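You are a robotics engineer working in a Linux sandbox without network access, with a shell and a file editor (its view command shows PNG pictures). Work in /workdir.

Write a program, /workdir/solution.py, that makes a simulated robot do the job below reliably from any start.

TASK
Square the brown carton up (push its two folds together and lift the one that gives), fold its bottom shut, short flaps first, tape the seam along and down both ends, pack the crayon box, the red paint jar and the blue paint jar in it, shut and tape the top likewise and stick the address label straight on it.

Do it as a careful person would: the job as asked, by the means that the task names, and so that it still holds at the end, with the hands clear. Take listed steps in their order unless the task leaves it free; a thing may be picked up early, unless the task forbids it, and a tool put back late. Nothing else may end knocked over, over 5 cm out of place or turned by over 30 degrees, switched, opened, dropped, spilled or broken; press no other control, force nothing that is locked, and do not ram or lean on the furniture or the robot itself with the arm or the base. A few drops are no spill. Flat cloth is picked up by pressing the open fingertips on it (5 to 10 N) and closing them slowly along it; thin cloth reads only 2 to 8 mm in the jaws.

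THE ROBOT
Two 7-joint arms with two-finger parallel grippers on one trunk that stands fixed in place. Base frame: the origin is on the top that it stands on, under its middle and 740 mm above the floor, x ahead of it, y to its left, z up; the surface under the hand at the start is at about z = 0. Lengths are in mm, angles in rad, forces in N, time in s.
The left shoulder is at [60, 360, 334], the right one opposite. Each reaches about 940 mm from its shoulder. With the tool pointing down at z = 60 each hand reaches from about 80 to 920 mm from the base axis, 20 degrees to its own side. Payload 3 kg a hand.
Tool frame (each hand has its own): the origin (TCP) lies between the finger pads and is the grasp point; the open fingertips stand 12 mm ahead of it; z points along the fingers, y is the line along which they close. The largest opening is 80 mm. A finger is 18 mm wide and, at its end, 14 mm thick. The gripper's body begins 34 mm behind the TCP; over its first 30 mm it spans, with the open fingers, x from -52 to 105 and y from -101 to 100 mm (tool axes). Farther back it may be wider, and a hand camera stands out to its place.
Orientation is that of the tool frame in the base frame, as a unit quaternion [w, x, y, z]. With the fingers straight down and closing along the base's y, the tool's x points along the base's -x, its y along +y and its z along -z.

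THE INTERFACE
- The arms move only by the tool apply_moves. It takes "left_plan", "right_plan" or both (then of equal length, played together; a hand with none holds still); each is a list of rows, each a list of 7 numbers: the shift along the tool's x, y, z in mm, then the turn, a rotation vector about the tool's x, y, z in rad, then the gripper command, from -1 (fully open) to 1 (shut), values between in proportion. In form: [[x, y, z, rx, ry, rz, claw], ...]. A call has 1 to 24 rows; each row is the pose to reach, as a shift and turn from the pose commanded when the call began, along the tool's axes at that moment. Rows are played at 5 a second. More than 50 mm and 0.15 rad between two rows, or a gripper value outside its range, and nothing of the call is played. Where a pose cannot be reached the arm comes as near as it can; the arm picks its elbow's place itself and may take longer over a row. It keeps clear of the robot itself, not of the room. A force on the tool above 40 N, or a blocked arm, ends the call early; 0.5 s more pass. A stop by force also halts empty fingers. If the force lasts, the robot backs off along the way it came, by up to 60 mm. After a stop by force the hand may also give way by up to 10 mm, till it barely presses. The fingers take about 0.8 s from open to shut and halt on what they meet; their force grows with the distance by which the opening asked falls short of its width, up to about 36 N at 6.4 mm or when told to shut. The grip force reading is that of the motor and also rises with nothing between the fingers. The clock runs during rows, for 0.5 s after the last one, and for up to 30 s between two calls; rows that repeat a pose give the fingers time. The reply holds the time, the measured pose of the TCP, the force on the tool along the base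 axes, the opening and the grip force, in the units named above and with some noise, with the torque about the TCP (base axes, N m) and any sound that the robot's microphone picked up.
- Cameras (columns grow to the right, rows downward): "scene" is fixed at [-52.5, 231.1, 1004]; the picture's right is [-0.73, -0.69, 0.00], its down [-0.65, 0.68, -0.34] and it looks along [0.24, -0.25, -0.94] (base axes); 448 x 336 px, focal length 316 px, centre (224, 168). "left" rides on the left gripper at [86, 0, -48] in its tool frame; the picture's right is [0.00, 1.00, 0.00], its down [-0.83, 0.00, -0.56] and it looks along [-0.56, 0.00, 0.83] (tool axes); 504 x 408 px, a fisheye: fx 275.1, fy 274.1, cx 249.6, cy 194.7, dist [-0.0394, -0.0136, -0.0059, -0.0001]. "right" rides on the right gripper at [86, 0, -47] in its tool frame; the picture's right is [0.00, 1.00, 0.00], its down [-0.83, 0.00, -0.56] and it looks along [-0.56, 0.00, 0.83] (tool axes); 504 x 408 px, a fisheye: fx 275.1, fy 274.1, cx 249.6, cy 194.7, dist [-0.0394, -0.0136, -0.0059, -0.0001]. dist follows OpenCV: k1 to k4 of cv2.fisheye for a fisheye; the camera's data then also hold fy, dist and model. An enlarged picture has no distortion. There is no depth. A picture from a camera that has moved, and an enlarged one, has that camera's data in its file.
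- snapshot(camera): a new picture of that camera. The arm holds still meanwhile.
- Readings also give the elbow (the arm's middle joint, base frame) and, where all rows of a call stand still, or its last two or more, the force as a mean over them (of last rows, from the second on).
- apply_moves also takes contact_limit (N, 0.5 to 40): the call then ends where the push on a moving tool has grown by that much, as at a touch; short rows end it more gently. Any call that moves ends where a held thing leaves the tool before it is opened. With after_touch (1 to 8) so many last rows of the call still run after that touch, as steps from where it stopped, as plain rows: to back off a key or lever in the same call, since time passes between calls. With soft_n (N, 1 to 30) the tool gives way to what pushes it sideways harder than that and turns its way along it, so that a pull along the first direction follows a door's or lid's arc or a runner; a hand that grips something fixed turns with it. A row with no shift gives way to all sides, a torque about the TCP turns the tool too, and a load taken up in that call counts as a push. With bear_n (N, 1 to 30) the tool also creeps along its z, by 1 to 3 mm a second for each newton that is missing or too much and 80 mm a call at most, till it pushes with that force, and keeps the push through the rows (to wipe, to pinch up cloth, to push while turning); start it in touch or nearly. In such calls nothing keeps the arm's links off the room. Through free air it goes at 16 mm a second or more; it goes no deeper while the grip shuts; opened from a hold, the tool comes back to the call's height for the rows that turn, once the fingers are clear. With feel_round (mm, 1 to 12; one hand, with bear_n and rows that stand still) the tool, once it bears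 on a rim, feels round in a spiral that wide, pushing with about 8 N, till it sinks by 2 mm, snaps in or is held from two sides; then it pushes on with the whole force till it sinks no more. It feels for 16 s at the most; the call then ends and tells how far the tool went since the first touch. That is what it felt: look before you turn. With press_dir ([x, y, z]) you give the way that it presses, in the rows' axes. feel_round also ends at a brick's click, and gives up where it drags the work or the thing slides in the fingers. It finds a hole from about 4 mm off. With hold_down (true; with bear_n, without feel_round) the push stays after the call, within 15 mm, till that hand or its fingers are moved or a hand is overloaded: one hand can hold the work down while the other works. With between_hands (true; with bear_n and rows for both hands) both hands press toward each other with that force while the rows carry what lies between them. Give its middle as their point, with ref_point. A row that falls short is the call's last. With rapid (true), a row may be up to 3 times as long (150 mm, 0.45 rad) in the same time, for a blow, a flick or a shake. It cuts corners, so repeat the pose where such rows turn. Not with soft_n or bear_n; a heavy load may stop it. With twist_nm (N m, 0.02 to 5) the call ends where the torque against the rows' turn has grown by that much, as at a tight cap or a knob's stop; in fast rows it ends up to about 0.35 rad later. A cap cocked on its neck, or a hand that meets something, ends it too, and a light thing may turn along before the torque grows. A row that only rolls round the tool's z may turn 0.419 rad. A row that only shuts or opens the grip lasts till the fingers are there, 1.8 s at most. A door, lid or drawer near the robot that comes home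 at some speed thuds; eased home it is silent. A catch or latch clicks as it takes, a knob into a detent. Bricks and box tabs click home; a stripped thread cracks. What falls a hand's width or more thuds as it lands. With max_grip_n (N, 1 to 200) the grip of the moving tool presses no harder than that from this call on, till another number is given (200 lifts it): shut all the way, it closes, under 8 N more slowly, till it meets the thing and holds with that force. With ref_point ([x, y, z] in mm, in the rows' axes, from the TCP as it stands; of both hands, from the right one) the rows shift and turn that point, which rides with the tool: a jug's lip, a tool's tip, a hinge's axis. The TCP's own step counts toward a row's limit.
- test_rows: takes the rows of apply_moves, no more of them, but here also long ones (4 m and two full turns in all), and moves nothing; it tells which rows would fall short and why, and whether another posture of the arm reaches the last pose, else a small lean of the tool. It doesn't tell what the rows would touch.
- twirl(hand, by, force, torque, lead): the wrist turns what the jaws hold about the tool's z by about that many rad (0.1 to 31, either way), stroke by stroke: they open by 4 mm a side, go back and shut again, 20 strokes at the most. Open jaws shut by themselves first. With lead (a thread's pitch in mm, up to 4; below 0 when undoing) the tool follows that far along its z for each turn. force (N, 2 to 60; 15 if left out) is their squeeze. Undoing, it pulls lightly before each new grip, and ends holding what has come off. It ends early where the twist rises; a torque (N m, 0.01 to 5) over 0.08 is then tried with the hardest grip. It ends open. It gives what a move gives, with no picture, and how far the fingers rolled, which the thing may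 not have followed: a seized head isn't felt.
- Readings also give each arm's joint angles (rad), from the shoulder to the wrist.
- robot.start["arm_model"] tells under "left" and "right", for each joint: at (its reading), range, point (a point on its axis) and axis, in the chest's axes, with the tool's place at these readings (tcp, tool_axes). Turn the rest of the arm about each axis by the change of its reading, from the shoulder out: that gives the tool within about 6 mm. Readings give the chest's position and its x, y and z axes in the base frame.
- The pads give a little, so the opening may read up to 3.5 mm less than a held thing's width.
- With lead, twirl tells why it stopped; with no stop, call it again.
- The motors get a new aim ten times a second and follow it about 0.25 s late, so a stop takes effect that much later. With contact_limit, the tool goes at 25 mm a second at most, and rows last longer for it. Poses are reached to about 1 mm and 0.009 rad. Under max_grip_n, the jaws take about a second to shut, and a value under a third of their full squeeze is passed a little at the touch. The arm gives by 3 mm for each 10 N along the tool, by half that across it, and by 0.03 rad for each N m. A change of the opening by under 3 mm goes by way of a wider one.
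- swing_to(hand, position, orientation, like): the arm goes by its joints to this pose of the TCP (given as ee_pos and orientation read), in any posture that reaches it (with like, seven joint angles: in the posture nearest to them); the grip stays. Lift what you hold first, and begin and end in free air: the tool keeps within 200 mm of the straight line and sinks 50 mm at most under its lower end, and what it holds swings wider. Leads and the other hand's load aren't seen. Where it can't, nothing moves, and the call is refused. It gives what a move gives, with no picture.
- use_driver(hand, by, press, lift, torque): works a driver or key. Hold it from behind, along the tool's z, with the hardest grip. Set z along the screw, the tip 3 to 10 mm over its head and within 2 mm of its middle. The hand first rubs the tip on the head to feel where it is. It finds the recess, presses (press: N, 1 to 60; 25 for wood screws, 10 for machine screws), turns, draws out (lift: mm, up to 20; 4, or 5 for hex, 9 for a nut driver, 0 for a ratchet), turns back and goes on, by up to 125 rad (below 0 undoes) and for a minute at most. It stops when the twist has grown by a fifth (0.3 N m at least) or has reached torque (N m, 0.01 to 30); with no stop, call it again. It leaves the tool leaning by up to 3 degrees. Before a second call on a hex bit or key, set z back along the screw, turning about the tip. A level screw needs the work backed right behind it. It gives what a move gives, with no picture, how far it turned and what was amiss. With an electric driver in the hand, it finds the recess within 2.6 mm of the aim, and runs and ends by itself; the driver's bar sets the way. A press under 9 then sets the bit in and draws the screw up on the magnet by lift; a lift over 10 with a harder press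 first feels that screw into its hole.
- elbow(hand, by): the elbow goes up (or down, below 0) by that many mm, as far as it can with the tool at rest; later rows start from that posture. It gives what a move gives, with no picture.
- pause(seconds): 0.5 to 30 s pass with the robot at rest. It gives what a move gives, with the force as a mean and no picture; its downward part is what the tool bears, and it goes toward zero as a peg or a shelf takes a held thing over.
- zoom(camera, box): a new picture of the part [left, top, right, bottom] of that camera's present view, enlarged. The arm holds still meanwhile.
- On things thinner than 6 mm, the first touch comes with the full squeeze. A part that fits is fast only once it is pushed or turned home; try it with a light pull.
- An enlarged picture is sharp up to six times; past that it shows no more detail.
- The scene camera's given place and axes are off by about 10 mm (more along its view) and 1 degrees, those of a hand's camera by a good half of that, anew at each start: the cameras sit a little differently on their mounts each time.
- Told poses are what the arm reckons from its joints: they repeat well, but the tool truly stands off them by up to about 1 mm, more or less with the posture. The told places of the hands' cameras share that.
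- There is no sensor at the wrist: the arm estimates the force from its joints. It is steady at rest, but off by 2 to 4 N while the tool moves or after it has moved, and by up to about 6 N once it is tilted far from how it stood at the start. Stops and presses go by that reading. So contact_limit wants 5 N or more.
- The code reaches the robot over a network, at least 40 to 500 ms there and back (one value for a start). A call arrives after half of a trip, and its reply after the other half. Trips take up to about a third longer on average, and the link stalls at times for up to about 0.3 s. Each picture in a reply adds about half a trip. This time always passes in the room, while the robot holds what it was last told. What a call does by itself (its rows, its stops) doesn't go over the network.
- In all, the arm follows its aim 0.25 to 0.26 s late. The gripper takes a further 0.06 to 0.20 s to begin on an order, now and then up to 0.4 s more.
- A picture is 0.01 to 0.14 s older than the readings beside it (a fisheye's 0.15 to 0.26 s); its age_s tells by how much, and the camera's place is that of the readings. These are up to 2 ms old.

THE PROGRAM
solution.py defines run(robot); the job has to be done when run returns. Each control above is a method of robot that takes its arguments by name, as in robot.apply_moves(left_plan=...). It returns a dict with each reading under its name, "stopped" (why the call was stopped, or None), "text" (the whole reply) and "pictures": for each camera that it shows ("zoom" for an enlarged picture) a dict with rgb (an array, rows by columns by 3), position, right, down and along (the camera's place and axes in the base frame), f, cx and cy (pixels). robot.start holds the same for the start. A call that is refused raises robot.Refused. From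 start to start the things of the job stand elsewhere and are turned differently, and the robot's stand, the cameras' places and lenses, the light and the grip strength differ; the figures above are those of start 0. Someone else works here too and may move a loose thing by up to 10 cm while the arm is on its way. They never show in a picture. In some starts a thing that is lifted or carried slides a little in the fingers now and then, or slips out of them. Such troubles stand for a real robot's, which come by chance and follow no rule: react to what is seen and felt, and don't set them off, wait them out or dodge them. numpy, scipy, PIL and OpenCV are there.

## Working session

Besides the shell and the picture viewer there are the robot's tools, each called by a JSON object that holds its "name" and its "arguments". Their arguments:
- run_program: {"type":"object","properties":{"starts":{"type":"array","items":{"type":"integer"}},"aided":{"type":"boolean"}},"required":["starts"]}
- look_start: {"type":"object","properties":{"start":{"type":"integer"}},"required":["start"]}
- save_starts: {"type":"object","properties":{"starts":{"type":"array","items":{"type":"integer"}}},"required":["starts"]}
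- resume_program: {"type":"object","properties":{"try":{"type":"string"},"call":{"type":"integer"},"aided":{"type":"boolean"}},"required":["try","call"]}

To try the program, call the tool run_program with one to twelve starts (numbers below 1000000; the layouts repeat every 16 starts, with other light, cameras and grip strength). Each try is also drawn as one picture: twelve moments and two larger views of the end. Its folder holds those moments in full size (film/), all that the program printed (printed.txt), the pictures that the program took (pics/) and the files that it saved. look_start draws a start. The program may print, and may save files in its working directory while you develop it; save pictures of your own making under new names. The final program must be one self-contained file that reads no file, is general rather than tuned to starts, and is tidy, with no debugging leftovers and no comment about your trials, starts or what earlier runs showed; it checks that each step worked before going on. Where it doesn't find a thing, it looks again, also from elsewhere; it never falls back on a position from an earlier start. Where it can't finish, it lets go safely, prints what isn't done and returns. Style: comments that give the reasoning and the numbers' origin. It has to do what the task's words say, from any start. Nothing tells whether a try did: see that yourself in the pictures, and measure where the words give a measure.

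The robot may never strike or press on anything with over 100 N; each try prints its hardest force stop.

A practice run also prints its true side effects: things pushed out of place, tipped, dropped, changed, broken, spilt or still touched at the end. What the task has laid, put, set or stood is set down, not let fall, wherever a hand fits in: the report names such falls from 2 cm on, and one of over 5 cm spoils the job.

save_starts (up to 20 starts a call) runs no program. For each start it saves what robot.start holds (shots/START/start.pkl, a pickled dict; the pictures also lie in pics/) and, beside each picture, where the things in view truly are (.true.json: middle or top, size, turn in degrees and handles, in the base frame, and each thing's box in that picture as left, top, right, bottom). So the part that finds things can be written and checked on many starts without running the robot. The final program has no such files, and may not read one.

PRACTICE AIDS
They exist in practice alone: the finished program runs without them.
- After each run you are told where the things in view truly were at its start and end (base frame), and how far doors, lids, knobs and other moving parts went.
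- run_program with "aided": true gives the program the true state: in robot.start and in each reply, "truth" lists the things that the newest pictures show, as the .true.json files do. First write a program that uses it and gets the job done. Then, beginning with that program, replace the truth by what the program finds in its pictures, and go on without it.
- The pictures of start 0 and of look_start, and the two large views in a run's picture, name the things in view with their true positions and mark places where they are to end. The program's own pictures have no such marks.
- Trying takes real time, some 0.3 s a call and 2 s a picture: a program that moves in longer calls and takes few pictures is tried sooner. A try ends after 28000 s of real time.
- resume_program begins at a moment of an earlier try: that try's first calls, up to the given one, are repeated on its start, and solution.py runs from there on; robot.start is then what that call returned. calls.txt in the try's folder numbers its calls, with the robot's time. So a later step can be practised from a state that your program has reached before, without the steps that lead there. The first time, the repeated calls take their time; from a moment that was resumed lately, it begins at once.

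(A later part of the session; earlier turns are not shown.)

```bash
cd /workdir; cat src/g_carton.py; python3 lg.py 062_start141 2 55 68 | cut -c1-260
```

```text
# ------------------------------------------------------------------ work on the carton
# The places are those at which both arms can do a step within their joints' ranges. At the last
# two the carton stands with its seam (its x) toward the left hand.

SQUARING_PLACE = flat_pose(478, -250, -90 * DEG)
TAPING_PLACE = flat_pose(457, -146, 104 * DEG)
PACKING_PLACE = flat_pose(443, -226, 108 * DEG)
END = {"left": 1, "right": -1}      # each hand's end of the seam
LOWER_CREASE = vec(30, 0, 4)        # of the flat carton, between its long and its short lower wall


def squaring_grip(angle, squeeze):
    """Both tools, in the flat carton's frame, when it has opened by `angle` degrees and each hand
    aims `squeeze` mm beyond its fold. The short wall that gives turns about its lower crease; from
    72 degrees on it stays and the other fold rises, or the carton would topple.
    A flat finger would lock the two layers together, so each hand leans and meets its fold with
    the fingertips' edge alone, at the crease's height."""
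    wall = np.interp(angle, [0, 40, 80], [0, 40, 72])
    left = LOWER_CREASE + turn(Y, (angle - wall) * DEG) @ vec(-200, 0, 0)
    right = LOWER_CREASE + turn(Y, -wall * DEG) @ vec(140, 0, 0)
    inward = unit(right - left) * squeeze
    opened = np.interp(angle, [8, 30], [0, 1])      # then the tips lie outside and under the creases
    left_lean = np.interp(angle, [40, 80], [10, 24])
    right_lean = np.interp(angle, [8, 40, 80, 140], [18, 0, 0, 48])
    return {"left": placed(down(np.pi, left_lean * DEG), (-9, 0, TIP), left + inward + opened * vec(-3, 0, -1)),
            "right": placed(down(np.pi, -right_lean * DEG), (9, 0, TIP), right - inward + opened * vec(3, 0, -4))}


def flap_paths(hand, kind, first, last):
    """Ways for a fingertip to push a flap from one angle to another (degrees), from the middle of
    the walls. Fingers cling to card, so the tip rolls on the flap at a fixed distance from the
    crease. Short flaps are pushed with one finger of the open hand, which can reach into the
    carton; long ones with the shut hand, leaning toward its own end to leave room for the other."""
    way, long = np.sign(last - first), kind == "long"
    radius, roll = ((60, 6) if way > 0 else (52, 0)) if long else ((48, 20) if way > 0 else (52, 20))
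    crease = pose(R=turn(Z, (1 - END[hand] + long) * np.pi / 2)) @ pose(HINGE[kind])
    paths = []
    for camera in (1, -1):
        R = turn(Y, roll * DEG) @ turn(X, long * 21 * DEG) @ axes(-Z, x=camera * Y)
        R = R if long else turn(Z, -camera * 15 * DEG) @ R
        inner = -np.sign(R[0, 1])
        corners = np.array([(x, inner * y, TIP) for x in (-9, 9) for y in ((-14, 14) if long else (40, 54))]) @ R.T
        flank = R @ vec(0, 0.32 * inner * (way if long else way > 0), -1)    # a finger's back tapers
        flank /= norm(flank[::2])
        path, before, r = [], None, radius
        for a in np.linspace(first, last, 1 + round(abs(last - first) / 8)) * DEG:
            along, facing = vec(-np.sin(a), 0, np.cos(a)), way * vec(np.cos(a), 0, np.sin(a))
            corner = corners[np.argmin(corners @ facing)]
            if flank @ facing > 0:      # the tip lies on the flap, else the flap's edge on the finger
                r += 0 if before is None else along @ (corner - before)
                touch = r * along
            else:
                touch = FLAP * along - (FLAP - r) * flank
            p, before = touch + 2 * facing - corner, corner
            p[1] = -20 * long - corners[:, 1].mean()
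            path.append(crease @ pose(p, R))
        paths.append(path)
    return paths


class CartonWork(Eyes):
    """Squares the carton, turns it and folds its flaps."""

    def __init__(self, robot):
        super().__init__(robot)
        self.carton = Carton(quarters=1, walls=2)       # flat, x toward the fold that gives

    def match(self, thing, views, reach, spin):
        """Till the flaps lock them, the carton's walls give at every touch: fit their angle too."""
        if thing is self.carton and 45 < thing.shape["walls"] < 90:
            if MOCK: views = []  #DEV
            angles = range(65, 90, 3)
            supports = [fit(thing.variant(walls=a), views, self.others(thing), reach, spin * DEG)[1] for a in angles]
            if max(supports) >= 0.5:
                thing.reshape(walls=angles[np.convolve(supports, (1, 3, 1), "same").argmax()])
            log("walls", thing.shape["walls"])  #DEV
        return super().match(thing, views, reach, spin)

    def crowding(self, poses, shapes=None):
        """By how much the carton at these poses comes closer than 15 mm to the other things."""
        points = [p for shape in shapes or self.carton.marked for p, _ in shape.edges(12)]
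        others = self.others(self.carton) + self.frame[:3]
        return sum(max(0, 15 - min(other.distance(at(T, points)).min() for other in others)) for T in poses)

    # -------------------------------------------------------------- squaring

    def draw_out(self):
        """Slide the flat carton to where both hands reach its folds, under two pressed fingertips."""
        def lane(T):
            goals = [moved(SQUARING_PLACE, Y * d) for d in (0, 15, -15, 30, -30, 45)]
            lanes = [[T, moved(G, X * part * (T[0, 3] - G[0, 3])), G] for G in goals for part in (0, 0.3, 0.6, 0.85)]
            return min(lanes, key=lambda way: self.crowding(densify(way, 20, 0.1)))

        def paths(T):
            presses = [pose((-110, y, 9 + TIP), down(a * DEG)) for y, a in ((45, 90), (60, 135), (60, 45))]
            return [[moved(T @ P, Z * 110)] + [moved(W @ P, Z * 10) for W in lane(T)] for P in presses]

        for _ in range(4):
            self.grip("left", 80)
            path = self.reach_for(self.carton, "left", paths, fingers=False)
            goal = lane(self.carton.T)[-1]
            off, askew = gap(self.carton.T, goal)
            if off < 25 and askew < 13 * DEG:
                return
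            self.move("left", path[1])
            if self.touch("left", -Z * 22):
                self.follow(left=[self.arm["left"].aim], dwell=4, bear_n=10)
                sunk = Z * (self.arm["left"].aim - path[1])[2, 3]
                self.follow(left=[moved(T, sunk) for T in path[2:]], speed=90, spin=0.4, bear_n=10)
                self.carton.T = goal
            self.shift("left", Z * 110)
        raise Failed("the flat carton would not slide to the place for squaring")

    def open_carton(self, left_lift, right_lift):
        """Push the folds together and lift the one that gives; tells whether the carton opened.
        The lifts (mm) vary where the fingertips meet the folds."""
        def apart(T, hand, mm, up):
            return moved(T @ squaring_grip(2, -mm)[hand], Z * up)

        def paths(T):
            return {h: [[apart(T, h, 8, 110), apart(T, h, 8, 2)]
                        + [T @ squaring_grip(a, 0)[h] for a in (40, 80, 110, 136)]] for h in OTHER}

        def lead(*stages, speed=50, **limit):
            """Take both hands through stages, each an angle and a squeeze."""
            steps = [s for a, b in zip(stages, stages[1:]) for s in np.linspace(a, b, 4)[1:]]
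            grips = {h: [moved(T @ squaring_grip(*s)[h], Z * lift[h]) for s in steps] for h in OTHER}
            return self.follow(speed=speed, **grips, **limit)

        for hand in OTHER:
            self.grip(hand, 50)
        self.approach(self.carton, paths, fingers=False, least=-5)
        T, lift = self.carton.T, {"left": left_lift, "right": right_lift}
        # The edges must meet the creases within a millimetre, so each hand feels for the table.
        self.move_both(left=[apart(T, "left", 8, 4)], right=[apart(T, "right", 8, 1.5)], speed=70)
        for hand, arm in self.arm.items():
            if not self.touch(hand, -Z * 12, speed=5):
                raise Failed("the table was not felt beside the carton")
            lift[hand] += np.clip(at(arm.T, [(9, 0, TIP), (-9, 0, TIP)])[:, 2].min(), -2, 2)
            log("table", hand, at(arm.T, [(9, 0, TIP), (-9, 0, TIP)])[:, 2].min(), arm.force)  #DEV
        lead((2, -8), (2, -8), (2, -3), speed=20)
        for arm in self.arm.values():
            arm.aim = moved(arm.aim, Z * (arm.T - arm.aim)[2, 3])
        stopped = lead((2, -3), (2, 12))
        log("edges", at(inv(T) @ self.arm["left"].T, (-9, 0, TIP)), at(inv(T) @ self.arm["right"].T, (9, 0, TIP)), self.arm["left"].force - self.arm["right"].force)  #DEV
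        stopped = stopped or lead((2, 12), (8, 12), (14, 10), (20, 8), (28, 6))
        # Opened by 28 degrees the folds are 330 mm apart; lifted as one plank they stay 340.
        span = norm(at(self.arm["left"].T, (-9, 0, TIP)) - at(self.arm["right"].T, (9, 0, TIP)))
        log("span", span, self.arm["left"].force - self.arm["right"].force)  #DEV
        if MOCK: span = 330  #DEV
        if stopped or not 326 < span < 335:
            self.follow(right=[apart(T, "right", 4, 2)], left=[apart(T, "left", 4, 2)], speed=40)
            self.move_both(**{h: [apart(T, h, 12, 4), apart(T, h, 12, 110)] for h in OTHER})
            return False
        # The creases spring back by about 55 degrees, so they are bent on to their stop at 135.
        stopped = lead((28, 6), (40, 6), (60, 3), (80, 2), (110, 2), (128, 2))
        if not stopped:
            lead((128, 2), (136, 2), speed=10, contact_limit=8)
            self.rest(30)
        if stopped or lead((130, 2), (120, 0), (100, -1), (89, -1)):
            raise Failed("the carton stuck while it was squared")
        # It now leans on the left hand, which lowers it gently: a fall would knock it askew again.
        self.carton.T = T @ flat_pose(-54, 0, np.pi)
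        self.carton.reshape(quarters=-1, walls=81)      # the short flaps will press it wholly square
        along, holding = T[:3, 0], self.arm["left"].aim
        edge = at(holding, (-9, 0, TIP))
        lowered = [moved(holding, at(about(at(T, LOWER_CREASE), T[:3, 1], -a * DEG), edge) - edge) for a in (5, 10, 14.5)]
        self.shift("right", along * 50, speed=40)
        self.move("left", *lowered, moved(lowered[-1], -along * 25), speed=25)
        self.move_both(**{h: [moved(self.arm[h].aim, -END[h] * along * 25 + Z * 30)] for h in OTHER})
        return True

    def square(self):
        if self.carton.shape["walls"] > 45:
            return
        for lifts in ((-0.2, 0), (0.3, 0.5), (-0.2, -0.8), (-0.6, 0.8), (0.6, 0), (0, 1.5)):
            self.draw_out()
            if self.open_carton(*lifts):
                return
        raise Failed("the carton would not open")

    # -------------------------------------------------------------- carrying and turning

    def lifting_paths(self, T, goal, rolled_height=None, leans=(35, 22)):
        """Ways for the hands to press the end walls between their open fingers and take the carton
        from T to the goal; given the height of its middle afterward, with a quarter turn about the
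        seam. The hands then begin leaning against that turn and end leaning with it. Walls that
        are askew are pressed square on the way."""
        A = T @ pose(Z * self.carton.height)
        if rolled_height is None:
            B, lifted = goal @ pose(Z * self.carton.height), self.carton.height + 8
            holds = [(lean, 0, vec(0, 0, 10)) for lean in leans]
        else:
            B, lifted = goal @ pose(Z * rolled_height, turn(X, np.pi / 2)), 152     # flap tips swing at 140
            # Off the walls' middle, where the hands would else come too near the table.
            spot = {ON_FLAPS: vec(0, 0, 20), HALF_WIDE: vec(0, 0, 0), SHUT: vec(0, 15, 15)}[rolled_height]
            holds = [(lean, back, spot) for lean, back in ((41, 39), (42, 46), (45, 55))]
        way = [between(A, B, s) for s in np.linspace(0, 1, 7)]
        way = [A] + [moved(K, Z * (lifted - K[2, 3])) for K in way] + [B]
        askew = (self.carton.shape["walls"] - 90) * DEG * np.interp(range(len(way)), (1, 5), (1, 0))

        def path(end, lean, back, spot):
            tool = placed(turn(X, -back * DEG) @ down((1 - end) * np.pi / 2, lean * DEG), (-9, 0, TIP), spot)

            def off_wall(mm, slant=0.0):
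                return pose(end * (HALF_LONG + mm) * X, turn(Y, slant)) @ tool

            pressing = [K @ off_wall(-4.5, slant) for K, slant in zip(way, askew)]      # about 10 N
            return [A @ off_wall(mm, askew[0]) for mm in (45, 9)] + pressing + [B @ off_wall(mm) for mm in (4, 45)]

        return {hand: [path(END[hand], *hold) for hold in holds] for hand in OTHER}

    def carry(self, goal, rolled_height=None):
        for hand in OTHER:
            self.grip(hand, 60)
        paths = self.approach(self.carton, lambda T: self.lifting_paths(T, goal, rolled_height))
        apart = unit((np.array(paths["left"]) - paths["right"])[:, :3, 3])

        def lead(steps, closer, **how):
            """Go through these steps, each hand so many mm closer to the other; gives their squeeze."""
            self.move_both(**{h: [moved(paths[h][k], -END[h] * closer * apart[k]) for k in steps] for h in OTHER}, **how)
            return (self.arm["left"].force - self.arm["right"].force) @ apart[steps[-1]] / 2

        idle = lead([1], 0)
        for closer in (0, 1.5, 3, 4.5):
            if lead([2], closer, speed=25) - idle > 5.5:
                break
            if MOCK: break  #DEV
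        else:
            lead([0], 0)
            raise Failed("the hands did not get hold of the carton")
        log("squeeze", closer, (self.arm["left"].force - self.arm["right"].force) @ apart[2] / 2 - idle)  #DEV
        try:
            lead(range(3, len(apart) - 3), closer, speed=90, spin=0.5)
        except Failed:      # back the way they came, so as not to let it fall
            here = np.argmin([gap(P, self.arm["left"].T) @ vec(1, 200) for P in paths["left"]])
            lead(range(max(here, 2), 1, -1), closer, speed=50, spin=0.4)
            lead([0], 0)
            raise
        log("squeeze", closer, (self.arm["left"].force - self.arm["right"].force) @ apart[-3] / 2 - idle)  #DEV
        lead([-3], closer, speed=55)
        self.carton.T = goal
        lead([-2, -1], 0, speed=55)

    def best_place(self, places, shapes, carries):
        """The first of the places at which these shapes are clear of the other things and the
        carries(place) leave the arms 6 mm to spare; else the one that comes nearest to that."""
        rated = []
        for place in places:
            spare = 6 - self.crowding([place], shapes)
            for carry, hand in itertools.product(carries(place), OTHER):
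                if spare > max((r[0] for r in rated), default=-99):
                    ways = self.choices(hand, self.lifting_paths(*carry)[hand], -99, skip=[self.carton], other=False)
                    spare = min(spare, ways[0].margin if ways else -99)
            rated.append((spare, place))
            log("place", place[:2, 3], yaw_of(place) / DEG, spare)  #DEV
            if spare == 6:
                break
        return max(rated, key=lambda r: r[0])[1]

    def bring_to_taping(self, rolled_height=None):
        """Walls that are askew will turn back by half of that when the short flaps press them square."""
        place = TAPING_PLACE @ flat_pose(0, 0, min(90 - self.carton.shape["walls"], 12) / 2 * DEG)
        places = [moved(place, vec(x, y, 0)) for x, y in ((0, 0), (-8, 0), (-5, -18), (12, -15), (22, -25))]
        self.carry(self.best_place(places, Carton().marked, lambda T: [(self.carton.T, T, rolled_height)]),
                   rolled_height)

    def stand_bottom_up(self):
        self.bring_to_taping(ON_FLAPS)
        self.carton.reshape(quarters=0)

    def turn_over(self):
        """Two quarter turns, to a place with room for the spread flaps."""
        def rolls(place):
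            if self.carton.shape["quarters"]:
                return [(self.carton.T, place, SHUT)]
            halfway = between(self.carton.T, place, 0.9)
            return [(self.carton.T, halfway, HALF_WIDE), (halfway, place, SHUT)]

        places = [moved(PACKING_PLACE, vec(x, y, 0)) for x, y in ((0, 0), (10, -15), (10, -45), (10, -80), (-18, 10))]
        for _, goal, height in rolls(self.best_place(places, Carton(lower=90, short=-130, long=-100).marked, rolls)):
            self.carry(goal, height)
            self.carton.reshape(quarters=0 if height == SHUT else -1, short=0, long=0, lower=90)

    # -------------------------------------------------------------- flaps

    def fold(self, kind, last, stays, hold=0, **limit):
        """Push both flaps of a kind toward the angle `last` and hold them there for some seconds,
        after which they spring back to about `stays`. Tells whether they went far enough for that."""
        way = np.sign(last - self.carton.shape[kind])
        first = self.carton.shape[kind] - 14 * way

        def with_way_in(path, beside):
            """The finger comes down well outside a flap that leans outward, and then goes under it."""
            return [moved(path[0], beside + Z * 80), moved(path[0], beside)] + path

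        def paths(T):
            C, outward = T @ pose(Z * self.carton.height), (8 * Y if kind == "long" else 16 * X) * (first < -30)
            return {h: [[C @ P for P in with_way_in(path, END[h] * outward)]
                        for path in flap_paths(h, kind, first, last)] for h in OTHER}

        for hand in OTHER:
            self.grip(hand, 0 if kind == "long" else 80)
        chosen = self.approach(self.carton, paths, least=-8)
        self.move_both(**{h: chosen[h][:3] for h in OTHER}, speed=80)
        arcs = {h: chosen[h][2:] for h in OTHER}
        stopped = self.follow(**{h: arcs[h][1:] for h in OTHER}, speed=50, **limit)
        angles = np.linspace(first, last, len(arcs["left"]))
        here = np.argmin([gap(P, self.arm["left"].aim)[0] for P in arcs["left"]])
        log("fold", kind, last, stopped, angles[here], self.arm["left"].force, self.arm["right"].force); dev_state(self)  #DEV
        creased = (angles[here] - stays) * way > 30
        if creased and hold:
            self.rest(30 if stopped else hold)
        # Back along the same arc till the flaps have let go of the fingers, then up.
        free = np.abs(angles - (stays - 35 * way)).argmin() if creased else 0
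        self.move_both(**{h: arcs[h][free:here + 1][::-1] + [moved(arcs[h][free], Z * 80)] for h in OTHER}, speed=90)
        if creased:
            self.carton.reshape(walls=90, **{kind: stays})
        return creased

    def spread_flaps(self):
        """Fold the top flaps outward: upright, they would keep the hand from reaching the floor."""
        for kind, last, stays in (("short", -152, -77), ("long", -118, -51)):
            if self.carton.shape[kind] != stays and not self.fold(kind, last, stays):
                raise Failed("the top flaps would not fold outward")
        self.park("right")

    def short_flaps_lie(self):
        """A flap that lies over the opening is three times as bright as the gap beside it or more."""
        lid, steps = self.carton.T @ pose(Z * (self.carton.height + HINGE["short"][2] + 2)), []
        for view, end in itertools.product([self.view(hand) for hand in OTHER], END.values()):
            eye, light = view.T[:3, 3], []
            for xs in (np.arange(50, 76, 5), np.arange(-12, 13, 5)):
                p = grid(lid, end * xs, np.arange(-50, 51, 10))
                shown = view.sees(p) & (self.carton.entry(eye, unit(p - eye)) > norm(p - eye) - 3)
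                light.append(view.colour(p, view.logarithms())[shown, 0])
            if min(map(len, light)) > 10:
                steps.append(np.median(light[0]) - np.median(light[1]))
        log("lie", steps)  #DEV
        if MOCK: return True  #DEV
        return all(step > 0.55 for step in steps)

    def shut_flaps(self, depth, hold):
        """The short flaps are creased far into the carton, so that they spring back to level and
        no further; if one stands any higher, the long flaps catch on its edge."""
        for _ in range(4):
            before = self.carton.shape["short"]
            if not self.fold("short", depth, 90, hold, contact_limit=30):
                continue
            if not self.short_flaps_lie():
                self.carton.reshape(short=max(min(before, 0) - 20, -95))
            elif self.fold("long", 94, 47, 12, contact_limit=18):
                return
            else:
                self.carton.reshape(short=75, long=max(self.carton.shape["long"], -20))
                depth, hold = min(depth + 6, 164), 30
        raise Failed("the flaps would not fold shut")

== runs/062_start141
55 s swing left [481.8 -57.8 124.5] q [0.74 0.41 0.03 2.14 0.26 0.50 -1.08] off 0.04 None
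56 s swing right [517.5 -612.0 265.0] q [-0.37 -0.07 -0.12 2.39 -0.15 0.63 -0.27] off 0.15 None
57 s swing right [460.4 -435.2 128.0] q [-0.24 0.04 -0.00 2.63 0.56 0.61 0.90] off 0.30 None
59 s spot carton 16 sup 0.98 [470.2 -248.2] -93.7 moved 2.24
60 s rows left t 130.6 [482.6 -60.1 17.9] err [0.09 -0.47 -0.63] 0.01 F [-0.70 1.00 0.10] w 49.9 q [0.70 0.66 0.08 2.07 0.28 0.31 -1.13] None
60 s rows right t 130.6 [458.4 -437.5 19.6] err [0.49 0.65 0.09] 0.00 F [0.70 0.20 -0.50] w 50.5 q [-0.28 0.38 0.08 2.55 0.85 0.38 0.61] None
61 s rows left t 132.7 [482.5 -60.2 13.8] err [-0.01 -0.57 7.27] 0.01 F [0.10 0.20 -0.70] w 49.9 q [0.70 0.67 0.09 2.07 0.28 0.30 -1.13] row 8 (left hand): touch
61 s table left 0.01 [0.10 0.20 -0.70]
62 s rows right t 134.7 [457.7 -437.2 14.3] err [-0.21 0.95 6.79] 0.00 F [0.90 1.10 -0.60] w 50.5 q [-0.29 0.40 0.09 2.54 0.86 0.37 0.59] row 8 (right hand): the force on the tool passed its limit at 40 N (the readings are from after t
62 s table right -0.29 [0.90 1.10 -0.60]
63 s rows left t 136.5 [482.7 -65.0 14.5] err [0.52 -0.38 0.09] 0.01 F [-0.80 -0.80 -0.50] w 49.9 q [0.70 0.67 0.08 2.06 0.27 0.31 -1.12] None
63 s rows right t 136.5 [458.6 -433.0 17.8] err [0.37 0.17 0.15] 0.00 F [0.60 -0.30 -2.00] w 50.5 q [-0.28 0.39 0.09 2.55 0.86 0.37 0.61] None
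64 s rows left t 137.7 [484.2 -69.1 14.5] err [2.99 10.5 -0.13] 0.02 F [-1.10 26.5 6.40] w 49.9 q [0.72 0.68 0.07 2.04 0.26 0.34 -1.10] None
64 s rows right t 137.7 [459.1 -429.5 19.0] err [-0.11 -11.3 1.56] 0.01 F [-1.70 -25.9 -1.90] w 50.5 q [-0.27 0.38 0.09 2.56 0.87 0.35 0.62] None
64 s edges [-168.8 2.26 3.69] [169.3 0.75 9.85] [0.60 52.4 8.30]
65 s rows left t 140.7 [483.4 -66.7 14.0] err [1.62 4.06 -0.74] 0.01 F [-0.40 9.50 2.40] w 49.9 q [0.71 0.68 0.07 2.05 0.26 0.32 -1.11] None
65 s rows right t 140.7 [460.3 -412.7 76.7] err [0.48 -3.93 0.84] 0.00 F [-1.70 -11.9 1.70] w 50.5 q [-0.01 0.17 -0.09 2.68 0.43 0.32 1.13] None
65 s span 331.4 [1.30 21.4 0.70]
66 s rows left t 146.1 [481.5 -83.5 96.5] err [0.60 0.79 -0.26] 0.01 F [-0.60 2.00 -0.20] w 49.9 q [0.37 0.54 0.43 2.15 0.43 0.27 -1.31] None
66 s rows right t 146.1 [465.4 -335.4 144.7] err [0.73 -1.31 2.41] 0.00 F [0.50 -4.50 6.60] w 50.5 q [0.22 -0.04 -0.20 2.70 0.49 0.52 1.23] None
67 s rows left t 149.5 [476.5 -152.3 175.6] err [0.02 0.01 -0.27] 0.00 F [0.50 1.30 -0.30] w 50.2 q [0.51 0.46 0.37 2.00 0.33 0.44 -1.09] None
67 s rows right t 149.5 [465.4 -338.2 138.5] err [0.93 -1.08 1.10] 0.00 F [-1.50 -3.20 0.20] w 50.5 q [0.14 0.05 -0.28 2.61 1.00 0.85 0.67] None
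68 s rows left t 153.0 [475.6 -175.5 189.0] err [0.68 0.85 -0.56] 0.01 F [1.50 2.00 -0.80] w 50.2 q [0.55 0.47 0.36 1.94 0.29 0.48 -1.02] None
68 s rows right t 153.0 [465.1 -339.3 135.9] err [0.65 -1.74 -0.09] 0.01 F [-2.80 -4.70 -0.40] w 50.5 q [0.11 0.10 -0.30 2.58 1.07 0.96 0.58] None
```

```bash
cd /workdir; cat m.sh; cat mock.py; cat src/dev.py | cut -c1-220; cat rs.py; cat ed.py
```

```text
#!/bin/bash
# m.sh starts... : mock, show only warnings
printf '%s\n' "$@" | OMP_NUM_THREADS=1 xargs -P2 -I{} sh -c "python3 mock.py {} > v/mock{}.txt 2>&1"
for s in "$@"; do echo "== $s"; grep -e choices -e " place " -e FAILED -e CRASH -e Error -e DONE -e 'no look' -e STEP v/mock$s.txt | awk '/STEP/{st=$3;next}{$1="s" st; print}' | sed -E 's/choices (left|right) [0-9]+ /\1 /' | uniq | cut -c1-120 | tr '\n' ';'; echo; done
import sys,pickle,runpy,numpy as np
from scipy.spatial.transform import Rotation
import lib
from lib import *
from tr import truth
class Mock:
    class Refused(Exception): pass
    def __init__(s,start):
        s.start=pickle.load(open(f'/workdir/shots/{start}/start.pkl','rb')); s.tr=truth(start); s.start['truth']=s.tr
        s.a={h:Arm(h,s.start) for h in OTHER}; s.t=0; s.n=0; s.trace=[]
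    def rep(s,stopped=None):
        r={'stopped':stopped,'t':round(s.t,1),'text':'','pictures':{}}; s.n+=1
        for h,a in s.a.items():
            T=a.chain.tool_pose(a.q)
            r.update({h+'_ee_pos':T[:3,3],h+'_orientation':np.roll(Rotation.from_matrix(T[:3,:3]).as_quat(),1),h+'_joint angles':a.q,h+'_ft_force':[0,0,0],h+'_moment':[0,0,0],h+'_grip_width':a.opening})
        return r
    def swing_to(s,hand,position,orientation,like=None):
        a=s.a[hand]; a.aim=pose(position,Rotation.from_quat(np.roll(orientation,-1)).as_matrix())
        a.q=a.chain.solve(np.array(like),a.aim,20)[0][0]; s.t+=1.5; return s.rep()
    def apply_moves(s,left_plan=None,right_plan=None,**k):
        for h,p in (('left',left_plan),('right',right_plan)):
            if p is None: continue
            a=s.a[h]; A=a.aim; assert 1<=len(p)<=24
            for row in p:
                T=A@pose(row[:3],turn(row[3:6],1)); d=gap(T,a.aim); assert d[0]<=50.01 and d[1]<=0.1501,d
                a.aim=T; a.q=a.chain.solve(a.q,T,8)[0][0]; a.opening=(1-row[6])*40
            n=len(p)
        s.t+=n/5+.5
        return s.rep('the force on the tool changed by as much as was asked' if k.get('contact_limit',99)<=6 else None)
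    def pause(s,seconds): s.t+=seconds; return s.rep()
    def snapshot(s,camera): r=s.rep(); r['pictures']={camera:s.start['pictures'][camera]}; return r
    def zoom(s,camera,box): r=s.rep(); r['pictures']={'zoom':s.start['pictures']['scene']}; return r
if __name__=='__main__':
    m=Mock(int(sys.argv[1]))
    if len(sys.argv)>2:
        import re
        for line in ''.join(open(f'runs/{r}_start{sys.argv[1]}/log.txt').read() for r in sys.argv[2:]).splitlines():
            k=re.search(r'(?:rows|swing) (left|right).* q \[(.*?)\]',line)
            if k: a=m.a[k[1]]; a.q=np.array(k[2].split(),float); a.aim=a.chain.tool_pose(a.q)
        m.start.update({k:v for k,v in m.rep().items() if k!='pictures'})
    g=runpy.run_path('/workdir/solution.py'); g['run'].__globals__['MOCK']=True
    g['run'](m); print('mock ok',m.t,'s',m.n,'calls')
import pickle, json, os, time, traceback
np.set_printoptions(precision=2, suppress=True, linewidth=200)
_LOG = open('log.txt', 'a') if '/runs/' in os.getcwd() else None
_CALLS = [0]
def _fmt(x):
    if isinstance(x, np.ndarray):
        return '[' + ' '.join(_fmt(v) for v in x) + ']'
    if isinstance(x, (float, np.floating)):
        return f'{x:.1f}' if abs(x) >= 10 else f'{x:.2f}'
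    if isinstance(x, (list, tuple)): return '(' + ' '.join(_fmt(v) for v in x) + ')'
    return str(x).split('; the commanded')[0].replace('the force on the tool changed by as much as was asked','touch')
def log(*a, level=1):
    s = f'#{_CALLS[0]} ' + ' '.join(_fmt(x) for x in a)
    if _LOG: _LOG.write(('  ' if level > 1 else '') + s + '\n'); _LOG.flush()
    elif level < 2: print(s)
class Spy:
    """dev wrapper: counts calls, keeps truth, logs sounds"""
    def __init__(s, robot):
        s._r = robot; s.start = robot.start; s.Refused = robot.Refused; s.truth = {}
        s._take(robot.start)
    def _take(s, r):
        jars = []
        for t in r.get('truth') or []:
            t = dict(t); t.pop('box', None); t['call'] = _CALLS[0]
            if t['name'] == 'paint jar': jars.append(t)
            s.truth[t['name']] = t
        if jars: s.truth['jars'] = jars
    def __getattr__(s, n):
        f = getattr(s._r, n)
        def g(**k):
            r = f(**k)
            if n != 'test_rows': _CALLS[0] += 1
            s._take(r)
            for line in r.get('text', '').split('\n'):
                if line and n != 'test_rows' and not line.startswith(('t:', 'stopped', 'stops so far', 'left_', 'right_', 'chest', 'left joints', 'right joints', 'pictures', 'head pan', 'hardest press')): log('TEXT', lin
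            return r
        return g
MOCK = False
Tint = collections.namedtuple("Tint", "weights contrast")
import sys, types
TRUE = {'carton': 'brown carton', 'leaflet': 'carton leaflet', 'tape gun': 'red tape gun', 'label': 'address label', 'goods board': 'goods board', 'crayon box': 'crayon box'}
def dev_dump(name, obj):
    if not _LOG: return
    g = globals(); mod = types.ModuleType('lib'); mod.__dict__.update({k: v for k, v in g.items() if not k.startswith('__')}); sys.modules['lib'] = mod
    for v in list(g.values()):
        if isinstance(v, type) and v.__name__ in ('Block', 'Post', 'Balls', 'Thing', 'Carton', 'View', 'Tint', 'Stowage'): v.__module__ = 'lib'
    try: pickle.dump(obj, open(name + '.pkl', 'wb'))
    except Exception as e: log('dump failed', e)
def dev_truth(m, thing, T):
    tr = m.robot.truth
    if 'jar' in thing.name:
        return min(tr.get('jars', []), key=lambda t: norm(t['centre'] - T[:3, 3]), default=None)
    return tr.get(TRUE[thing.name])
def dev_spot(m, thing, views, reach, spin, T, support):
    t = dev_truth(m, thing, T); flat = thing.name == 'carton' and thing.shape['walls'] < 10
    if MOCK:
        T = thing.T
        if m.feeder.T is None:
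            if 'jar' in thing.name and 'jars' in m.robot.truth: t = m.robot.truth['jars'][-('red' in thing.name)]
            if t: T = flat_pose(*t['centre'][:2], (t['yaw'] + 90 * (thing.name in ('label', 'crayon box'))) * DEG, T[2, 3]) @ pose(X * 70 * flat)
        return T, 1.0
    err = ''
    if t and t['call'] >= _CALLS[0] - 3 or t and m.feeder.T is None:
        e = at(inv(T), t['centre']) + X * 70 * flat
        if thing.name == 'carton' and not flat:
            tr = m.robot.truth; t = dict(t)
            for a, b in (('', ' back wall'), (' left wall', ' right wall')):
                a, b = tr.get('brown carton' + a), tr.get('brown carton' + b)
                if a and b and min(a['call'], b['call']) >= _CALLS[0] - 3: t['mid'] = (vec(*a['centre']) + b['centre']) / 2
            t['now'] = {n[13:]: v['now'] for n, v in tr.items() if n.startswith('brown carton') and 'now' in v}
        if 'mid' in t: e = at(inv(T), t['mid'])
        elif thing.name == 'carton' and not flat:
            e[0] -= 70 * np.cos(thing.shape['walls'] * DEG)
            if abs(e[1]) > 40: e[1] -= (2 + 70 * np.sin(thing.shape['walls'] * DEG)) * np.sign(e[1])
        err = ('ERR', e[:2], wrap(t['yaw'] - yaw_of(T) / DEG, 90), 'z', t['centre'][2], 'tilt', t['tilt'])
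    log('spot', thing.name, reach, 'sup', float(support), T[:2, 3], yaw_of(T) / DEG, 'moved', gap(T, thing.T)[0], *err)
    if m.feeder.T is not None or support < 0.7:
        dev_dump(f'spot{_CALLS[0]}_{thing.name[:3]}{reach}', (thing, views, [o for o in m.things if o is not thing], reach, spin, T, t if err else None))
    if LENIENT and (norm(err[1]) < 8 if err else support > 0.2): support = 1.0
    return T, support
LENIENT = False
def dev_state(m):
    if not m.robot.truth or MOCK: return
    r = m.robot.snapshot(camera='scene'); s = []
    for t in r.get('truth') or []:
        n = t['name']
        if n.startswith('brown carton') and 'now' in t: s.append(n[13:].replace(' flap', '').replace('bottom', 'B').replace('top', 'T') + f"={t['now']:.0f}")
    log('STATE', ' '.join(sorted(s)))
def dev_held(m, hand):
    if not m.robot.truth or MOCK: return
    a = m.arm[hand]; v = m.view(hand); T = a.T @ inv(a.held_at); t = dev_truth(m, a.held, T)
    if t and t['call'] == _CALLS[0]: log('held', a.held.name, at(inv(T), t['centre']), t['yaw'], t['tilt'], 'w', a.width)
    dev_dump(f'held{_CALLS[0]}', (a.held, v, T, t))
KEEP = 'things carton gun leaflet board label feeder items leaflet_home gun_home fix room'.split()
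def dev_run(robot, first=0, last=99, state=None):
    job = Job(Spy(robot)) if not state else None
    if state:
        st = pickle.loads(state)
        robot.start.setdefault('pictures', {})
        spy = Spy(robot); spy.start = dict(robot.start, pictures={h: spy.snapshot(camera=h)['pictures'][h] for h in OTHER})
        job = Job(spy); job.__dict__.update(st)
    t0 = time.time()
    try:
        for k, (name, *step) in list(enumerate(job.steps()))[first:last + 1]:
            log('STEP', k, name, 'clock', getattr(job, 'clock', 0), 'real', round(time.time() - t0), 'cpu', round(time.process_time()))
            dev_dump(f'step{k}', {n: getattr(job, n) for n in KEEP})
            job.insist(*step)
            if k == 0 and _LOG: json.dump(job.robot.truth, open('truth.json', 'w'))
        job.clear_hands()
        log('DONE', job.clock, 'real', round(time.time() - t0), 'cpu', round(time.process_time()))
        dev_dump(f'step{k + 1}', {n: getattr(job, n) for n in KEEP})
    except Exception:
        log('CRASH', ' > '.join(f'{f.name}:{f.line[:50]}' if k > 1 else '' for k, f in enumerate(traceback.extract_tb(sys.exc_info()[2]))), repr(sys.exc_info()[1]))
def dev_why(m, hand, track, skip=(), extra=(), other=True, **tool):
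    arm = m.arm[hand]; P, r = arm.chain.balls(track, arm.on_tool(**tool)); out = {}
    out['self'] = (norm(P[:, 17:, None] - P[:, None, :8]) - r[17:, None] - r[:8]).min(2)
    P, r = P[:, 6:], r[6:]; out['table'] = P[..., 2] - r
    for n, group in (('frame', m.frame), ('room', m.room), ('extra', extra), ('other', [m.arm[OTHER[hand]].as_obstacle()] * other)):
        for k, s in enumerate(group): out[n + str(k)] = s.distance(P) - r
    for t in m.things:
        if t not in skip: out[t.name] = t.distance(P) - r
    out['joint'] = 100 * np.minimum(track - arm.chain.low, arm.chain.high - track)
    n = min(out, key=lambda n: out[n].min())
    return f'{n}@{tuple(map(int, np.unravel_index(out[n].argmin(), out[n].shape)))}/{len(track)}'
def dev_step(job, name):
    k = [s[0] for s in job.steps()].index(name)
    log('STEP', k, name, 'clock', getattr(job, 'clock', 0), 'cpu', round(time.process_time()))
    dev_dump(f'step{k}', {n: getattr(job, n) for n in KEEP})
import sys,re,base64,zlib,os
# rs.py RUN_startN FIRST LAST [extra.py]: dev build that resumes at a step; prints the call to resume at
run,first,last=sys.argv[1],int(sys.argv[2]),int(sys.argv[3])
b=base64.b64encode(zlib.compress(open(f'runs/{run}/step{first}.pkl','rb').read())).decode()
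extra=open(sys.argv[4]).read() if len(sys.argv)>4 else ''
open('t/res.py','w').write(f"import base64,zlib\n{extra}\ndef run(robot):\n    dev_dump('x',0)\n    dev_run(robot,{first},{last},zlib.decompress(base64.b64decode('{b}')))\n")
os.system('python3 build.py t/res.py')
print('call',re.search(rf'#(\d+) STEP {first} ',open(f'runs/{run}/log.txt').read())[1])
def sub(p,a,b,n=1):
    import glob; f=glob.glob('/workdir/src/'+p+'*')[0] if len(p)>1 else glob.glob('/workdir/src/'+p+'_*')[0]
    s=open(f).read(); assert a in s,(p,a); open(f,'w').write(s.replace(a,b) if n==0 else s.replace(a,b,n))
def cut(p,a,b,new):
    import glob; f=glob.glob(f'/workdir/src/{p}_*')[0]; s=open(f).read(); i=s.index(a); j=s.index(b,i) if b else len(s); open(f,'w').write(s[:i]+new+s[j:])
```

```bash
cd /workdir; cat src/d_view.py
```

```text
# ------------------------------------------------------------------ pictures

class View:
    """A picture with its camera. `fix` is the camera's true pose in its told frame, and `robot`
    holds the robot's shapes as they stood."""

    def __init__(self, picture, fix=np.eye(4), robot=()):
        self.rgb, self.robot = np.asarray(picture["rgb"], np.uint8), list(robot)
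        told_axes = np.array([picture["right"], picture["down"], picture["along"]], float).T
        self.told = pose(picture["position"], Rotation.from_matrix(told_axes).as_matrix())
        self.T = self.told @ fix
        self.f = vec(picture["f"], picture.get("fy", picture["f"]))
        self.centre = vec(picture["cx"], picture["cy"]) - 0.5     # pixel n spans n to n + 1
        self.dist = picture["dist"] if picture.get("model") == "fisheye" else None

    def bend(self, angle):
        return angle * np.polyval([*self.dist[::-1], 1], angle ** 2)

    def pixel(self, p):
        """Where points show; those behind the camera or outside the lens come out far off."""
        c = (np.asarray(p, float) - self.T[:3, 3]) @ self.T[:3, :3]
        out = norm(c[..., :2]) + 1e-9
        angle = np.arctan2(out, c[..., 2])
        radius = np.tan(angle) if self.dist is None else self.bend(angle)
        return c[..., :2] * (np.where(angle < 1.05, radius, 99) / out)[..., None] * self.f + self.centre

    def own_ray(self, uv):
        n = (np.asarray(uv, float) - self.centre) / self.f
        if self.dist is not None:
            angles = np.linspace(0, 1.3, 400)
            radius = norm(n)[..., None] + 1e-9
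            n = n * np.tan(np.interp(radius, self.bend(angles), angles)) / radius
        return unit(np.concatenate([n, np.ones_like(n[..., :1])], -1))

    def sees(self, p, others=()):
        """Which points lie in the picture, hidden neither by the robot nor by the other things."""
        uv, eye = self.pixel(p), self.T[:3, 3]
        shown = ((uv > 2) & (uv < vec(*self.rgb.shape[1::-1]) - 3)).all(-1)
        for shape in self.robot + list(others):
            shown &= shape.entry(eye, unit(p - eye)) > norm(p - eye) - 3
        return shown

    def logarithms(self):
        """The picture as logarithms of red, green and blue; adding 8 damps the grain in the dark."""
        return np.log(cv2.GaussianBlur(self.rgb.astype(np.float32), (0, 0), 0.7) + 8)

    def colour(self, p, image=None):
        """The picture's values at a grid (rows, columns, 3) of points."""
        image = self.rgb if image is None else image
        return cv2.remap(image.astype(np.float32), self.pixel(p).astype(np.float32), None, cv2.INTER_LINEAR)


def grid(T, xs, ys):
    """Points of frame T's x-y plane, as (len(ys), len(xs), 3)."""
    x, y = np.meshgrid(xs, ys)
    return at(T, np.stack([x, y, 0 * x], -1))


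def table_matches(a, b, points, shown_a, shown_b):
    """Marks on the table that two views share, as rays in each camera's own frame. Both views
    are redrawn as seen from above, where they differ by a small shift only."""
    def detail(view):
        grey = np.log(view.colour(points).mean(-1) + 10)
        return cv2.GaussianBlur(grey, (0, 0), 1.0) - cv2.GaussianBlur(grey, (0, 0), 6)

    half, reach = 11, 24        # a patch's half width, and the largest shift looked for, in cells
    one, two = detail(a), detail(b)
    both = cv2.erode((shown_a & shown_b).astype(np.uint8), np.ones((35, 35)))
    inner = np.zeros_like(both)
    inner[half + reach:-half - reach, half + reach:-half - reach] = 1
    corners = cv2.goodFeaturesToTrack(one, 400, 1e-4, 10, mask=both * inner, blockSize=9)
    along, across = points[0, 1] - points[0, 0], points[1, 0] - points[0, 0]
    pairs = []
    for u, v in [] if corners is None else corners.reshape(-1, 2).astype(int):
        def around(image, r):
            return image[v - r:v + r + 1, u - r:u + r + 1]
        score = cv2.matchTemplate(around(two, half + reach), around(one, half), cv2.TM_CCOEFF_NORMED)
        j, i = np.unravel_index(score.argmax(), score.shape)
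        if not (3 <= min(i, j) and max(i, j) <= 2 * reach - 3):
            continue
        rival = score.copy()
        rival[j - 3:j + 4, i - 3:i + 4] = 0
        if score[j, i] > max(0.75, rival.max() + 0.06):
            s = score[j - 1:j + 2, i - 1:i + 2]
            slope = vec(s[1, 2] - s[1, 0], s[2, 1] - s[0, 1]) / 2
            mixed = (s[2, 2] + s[0, 0] - s[0, 2] - s[2, 0]) / 4
            curve = [[s[1, 2] + s[1, 0] - 2 * s[1, 1], mixed], [mixed, s[2, 1] + s[0, 1] - 2 * s[1, 1]]]
            du, dv = vec(i, j) - reach - np.clip(np.linalg.pinv(curve) @ slope, -1, 1)
            pairs.append((points[v, u], points[v, u] + du * along + dv * across))
    pairs = np.reshape(pairs, (-1, 2, 3))
    return a.own_ray(a.pixel(pairs[:, 0])), b.own_ray(b.pixel(pairs[:, 1]))


def mount_error(matches, random):
    """How a hand camera truly sits, from marks that must lie at one place in all its views.
    A mark's height only shifts it along the line between the two cameras, so that part of the
    mismatch is weighed apart: marks on the table give both parts, others just one. Raised marks
    can pass for the table, so the fit is begun from many guesses."""
    def parts(x):
        """The camera's error and the arm's own (a lift and a tilt), in units of their stated sizes."""
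        return pose(7 * x[:3], turn(x[3:6], 0.6 * DEG)), pose(1.5 * x[6] * Z, turn((*x[7:], 0), 0.15 * DEG))

    def mismatch(x):
        (fix, sag), misses = parts(x), []
        for a, b, *rays in matches:
            places, slopes = [], []
            for view, own in zip((a, b), rays):
                T = sag @ view.told @ fix
                ray = own @ T[:3, :3].T
                slopes.append(ray[:, :2] / ray[:, 2:])
                places.append(T[:2, 3] - T[2, 3] * slopes[-1])
            d, way = places[0] - places[1], unit(slopes[0] - slopes[1])
            misses.append([d[:, 0] * way[:, 1] - d[:, 1] * way[:, 0], (d * way).sum(1)])
        return np.hstack(misses)

    def refined(x):
        for scale in (3, 2, 1.5, 1, 0.7, 0.5, 0.5, 0.5):
            miss = mismatch(x)
            weight = 1 / scale / (1 + np.cumsum((miss / scale) ** 2, 0))
            J = np.array([(weight * (mismatch(x + d / 100) - miss) * 100).ravel() for d in np.eye(9)])
            x = x - np.linalg.solve(J @ J.T + np.eye(9), J @ (weight * miss).ravel() + x)
        return x

    def agreement(x):
        return np.exp(-np.cumsum((mismatch(x) / 0.7) ** 2, 0)).sum()

    best = max(map(refined, random.normal(size=(100, 9))), key=agreement)
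    return parts(best)[0], agreement(best)


class Outline:
    """Where a thing stands out from what lies behind it in a view: points, and the way out at each."""

    def __init__(self, thing, view, others):
        eye = view.T[:3, 3]
        points, ways, owners = thing.edges(2 + thing.size() / 40)
        across, distance = np.cross(ways, unit(points - eye)), norm(points - eye)
        out = unit(across)
        depths = np.array([thing.entry(eye, unit(points + s * out - eye), thing.marked) - distance
                           for s in (-0.3, 0.3, -5, 5)])
        inner, outer, well_in, well_out = depths < 40
        out[outer] *= -1
        keep = (inner != outer) & ~np.where(outer, well_in, well_out) & (depths[:2].min(0) > -8)
        for p in (points - 2 * out, points + 2 * out):
            keep &= view.sees(p, others)
        keep &= thing.entry(eye, unit(points - eye), thing.plain) > distance - 3
        self.view, self.image = view, view.logarithms()
        self.tints = (np.ones((len(thing.marked), 1, 1)) * thing.tints)[owners[keep]].astype(np.float32)
        self.points, self.out = points[keep], out[keep]
        self.weight = norm(across[keep])        # an edge seen from its end counts for little
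        self.pixel_size = distance[keep, None] / view.f[0]

    def contrast(self, moves, depth):
        """For each rigid move (n,4,4) of the thing and each point: by how much one of its tints is
        stronger `depth` mm inside the outline than outside it."""
        side = self.out * np.maximum(depth, 1.5 * self.pixel_size)
        inside, outside = (p @ moves[:, :3, :3].transpose(0, 2, 1) + moves[:, None, :3, 3]
                           for p in (self.points - side, self.points + side))
        values = [cv2.remap(self.image, self.view.pixel(p).astype(np.float32), None, cv2.INTER_LINEAR,
                            borderValue=[np.nan] * 4) for p in (inside, outside)]
        return (self.tints @ np.nan_to_num(values[0] - values[1]).transpose(1, 2, 0)).max(1).T


def fit(thing, views, others, reach, spin, plane=np.eye(3)):
    """Shift the thing by up to `reach` mm along the x and y of `plane`, and turn it by up to `spin`
    about its z, to where its outline fits the views best; the search goes from coarse to fine.
    Gives that pose and its support: the share of the outline that is seen there, counted in the
    direction where it is least, so that a long edge alone can't vouch for a thing."""
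    thing = copy.copy(thing)

    def outlines():
        return [o for o in (Outline(thing, view, others) for view in views) if len(o.points)]

    def moves(x):
        M = np.tile(np.eye(4), (len(x), 1, 1))
        M[:, :3, :3] = turn(plane[:, 2], x[:, 2:] / radius)
        M[:, :3, 3] = middle - M[:, :3, :3] @ middle + x[:, :2] @ plane[:, :2].T
        return M

    def scores(x, depth):
        return np.concatenate([sum(np.tanh(o.contrast(moves(x[k:k + 2000]), depth)) @ o.weight for o in shown)
                               for k in range(0, len(x), 2000)])

    radius = norm(thing.edges(15)[0] - thing.middle()).mean()
    coarse = min(max(reach / 8, 2), radius / 5, 10)
    for step, last, span in ((coarse, 2, (reach, reach, spin * radius)), (1, 0.25, (4, 4, 4 * bool(spin)))):
        shown, middle = outlines(), thing.middle()
        if not shown:
            return thing.T, 0.0
        counts = np.ceil(vec(*span) / step).astype(int)
        x = step * np.array(list(itertools.product(*[range(-n, n + 1) for n in counts])))
        around = np.array(list(itertools.product(*[(-1, 0, 1) if n else (0,) for n in counts])))
        while step > last:
            x, step = x[np.argsort(-scores(x, step))[:30]], step / 2
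            x = np.unique((x[:, None] + step * around).reshape(-1, 3).round(3), axis=0)
        thing.T = moves(x)[scores(x, step).argmax()] @ thing.T
    shown, freedoms = outlines(), 3 if spin else 2
    seen, all_of_it = np.zeros((freedoms, freedoms)), np.eye(freedoms) / 2  # half a point's worth of doubt
    for o in shown:
        lever = np.cross(plane[:, 2], o.points - thing.middle()) / radius
        J = np.column_stack([o.out @ plane[:, :2], (o.out * lever).sum(1)])[:, :freedoms]
        found = np.any([o.contrast(np.eye(4)[None], depth)[0] > 0.5 for depth in (2, 2 + thing.size() / 80)], 0)
        seen, all_of_it = seen + J.T * o.weight * found @ J, all_of_it + J.T * o.weight @ J
    return thing.T, eigvalsh(seen, all_of_it)[0]
```

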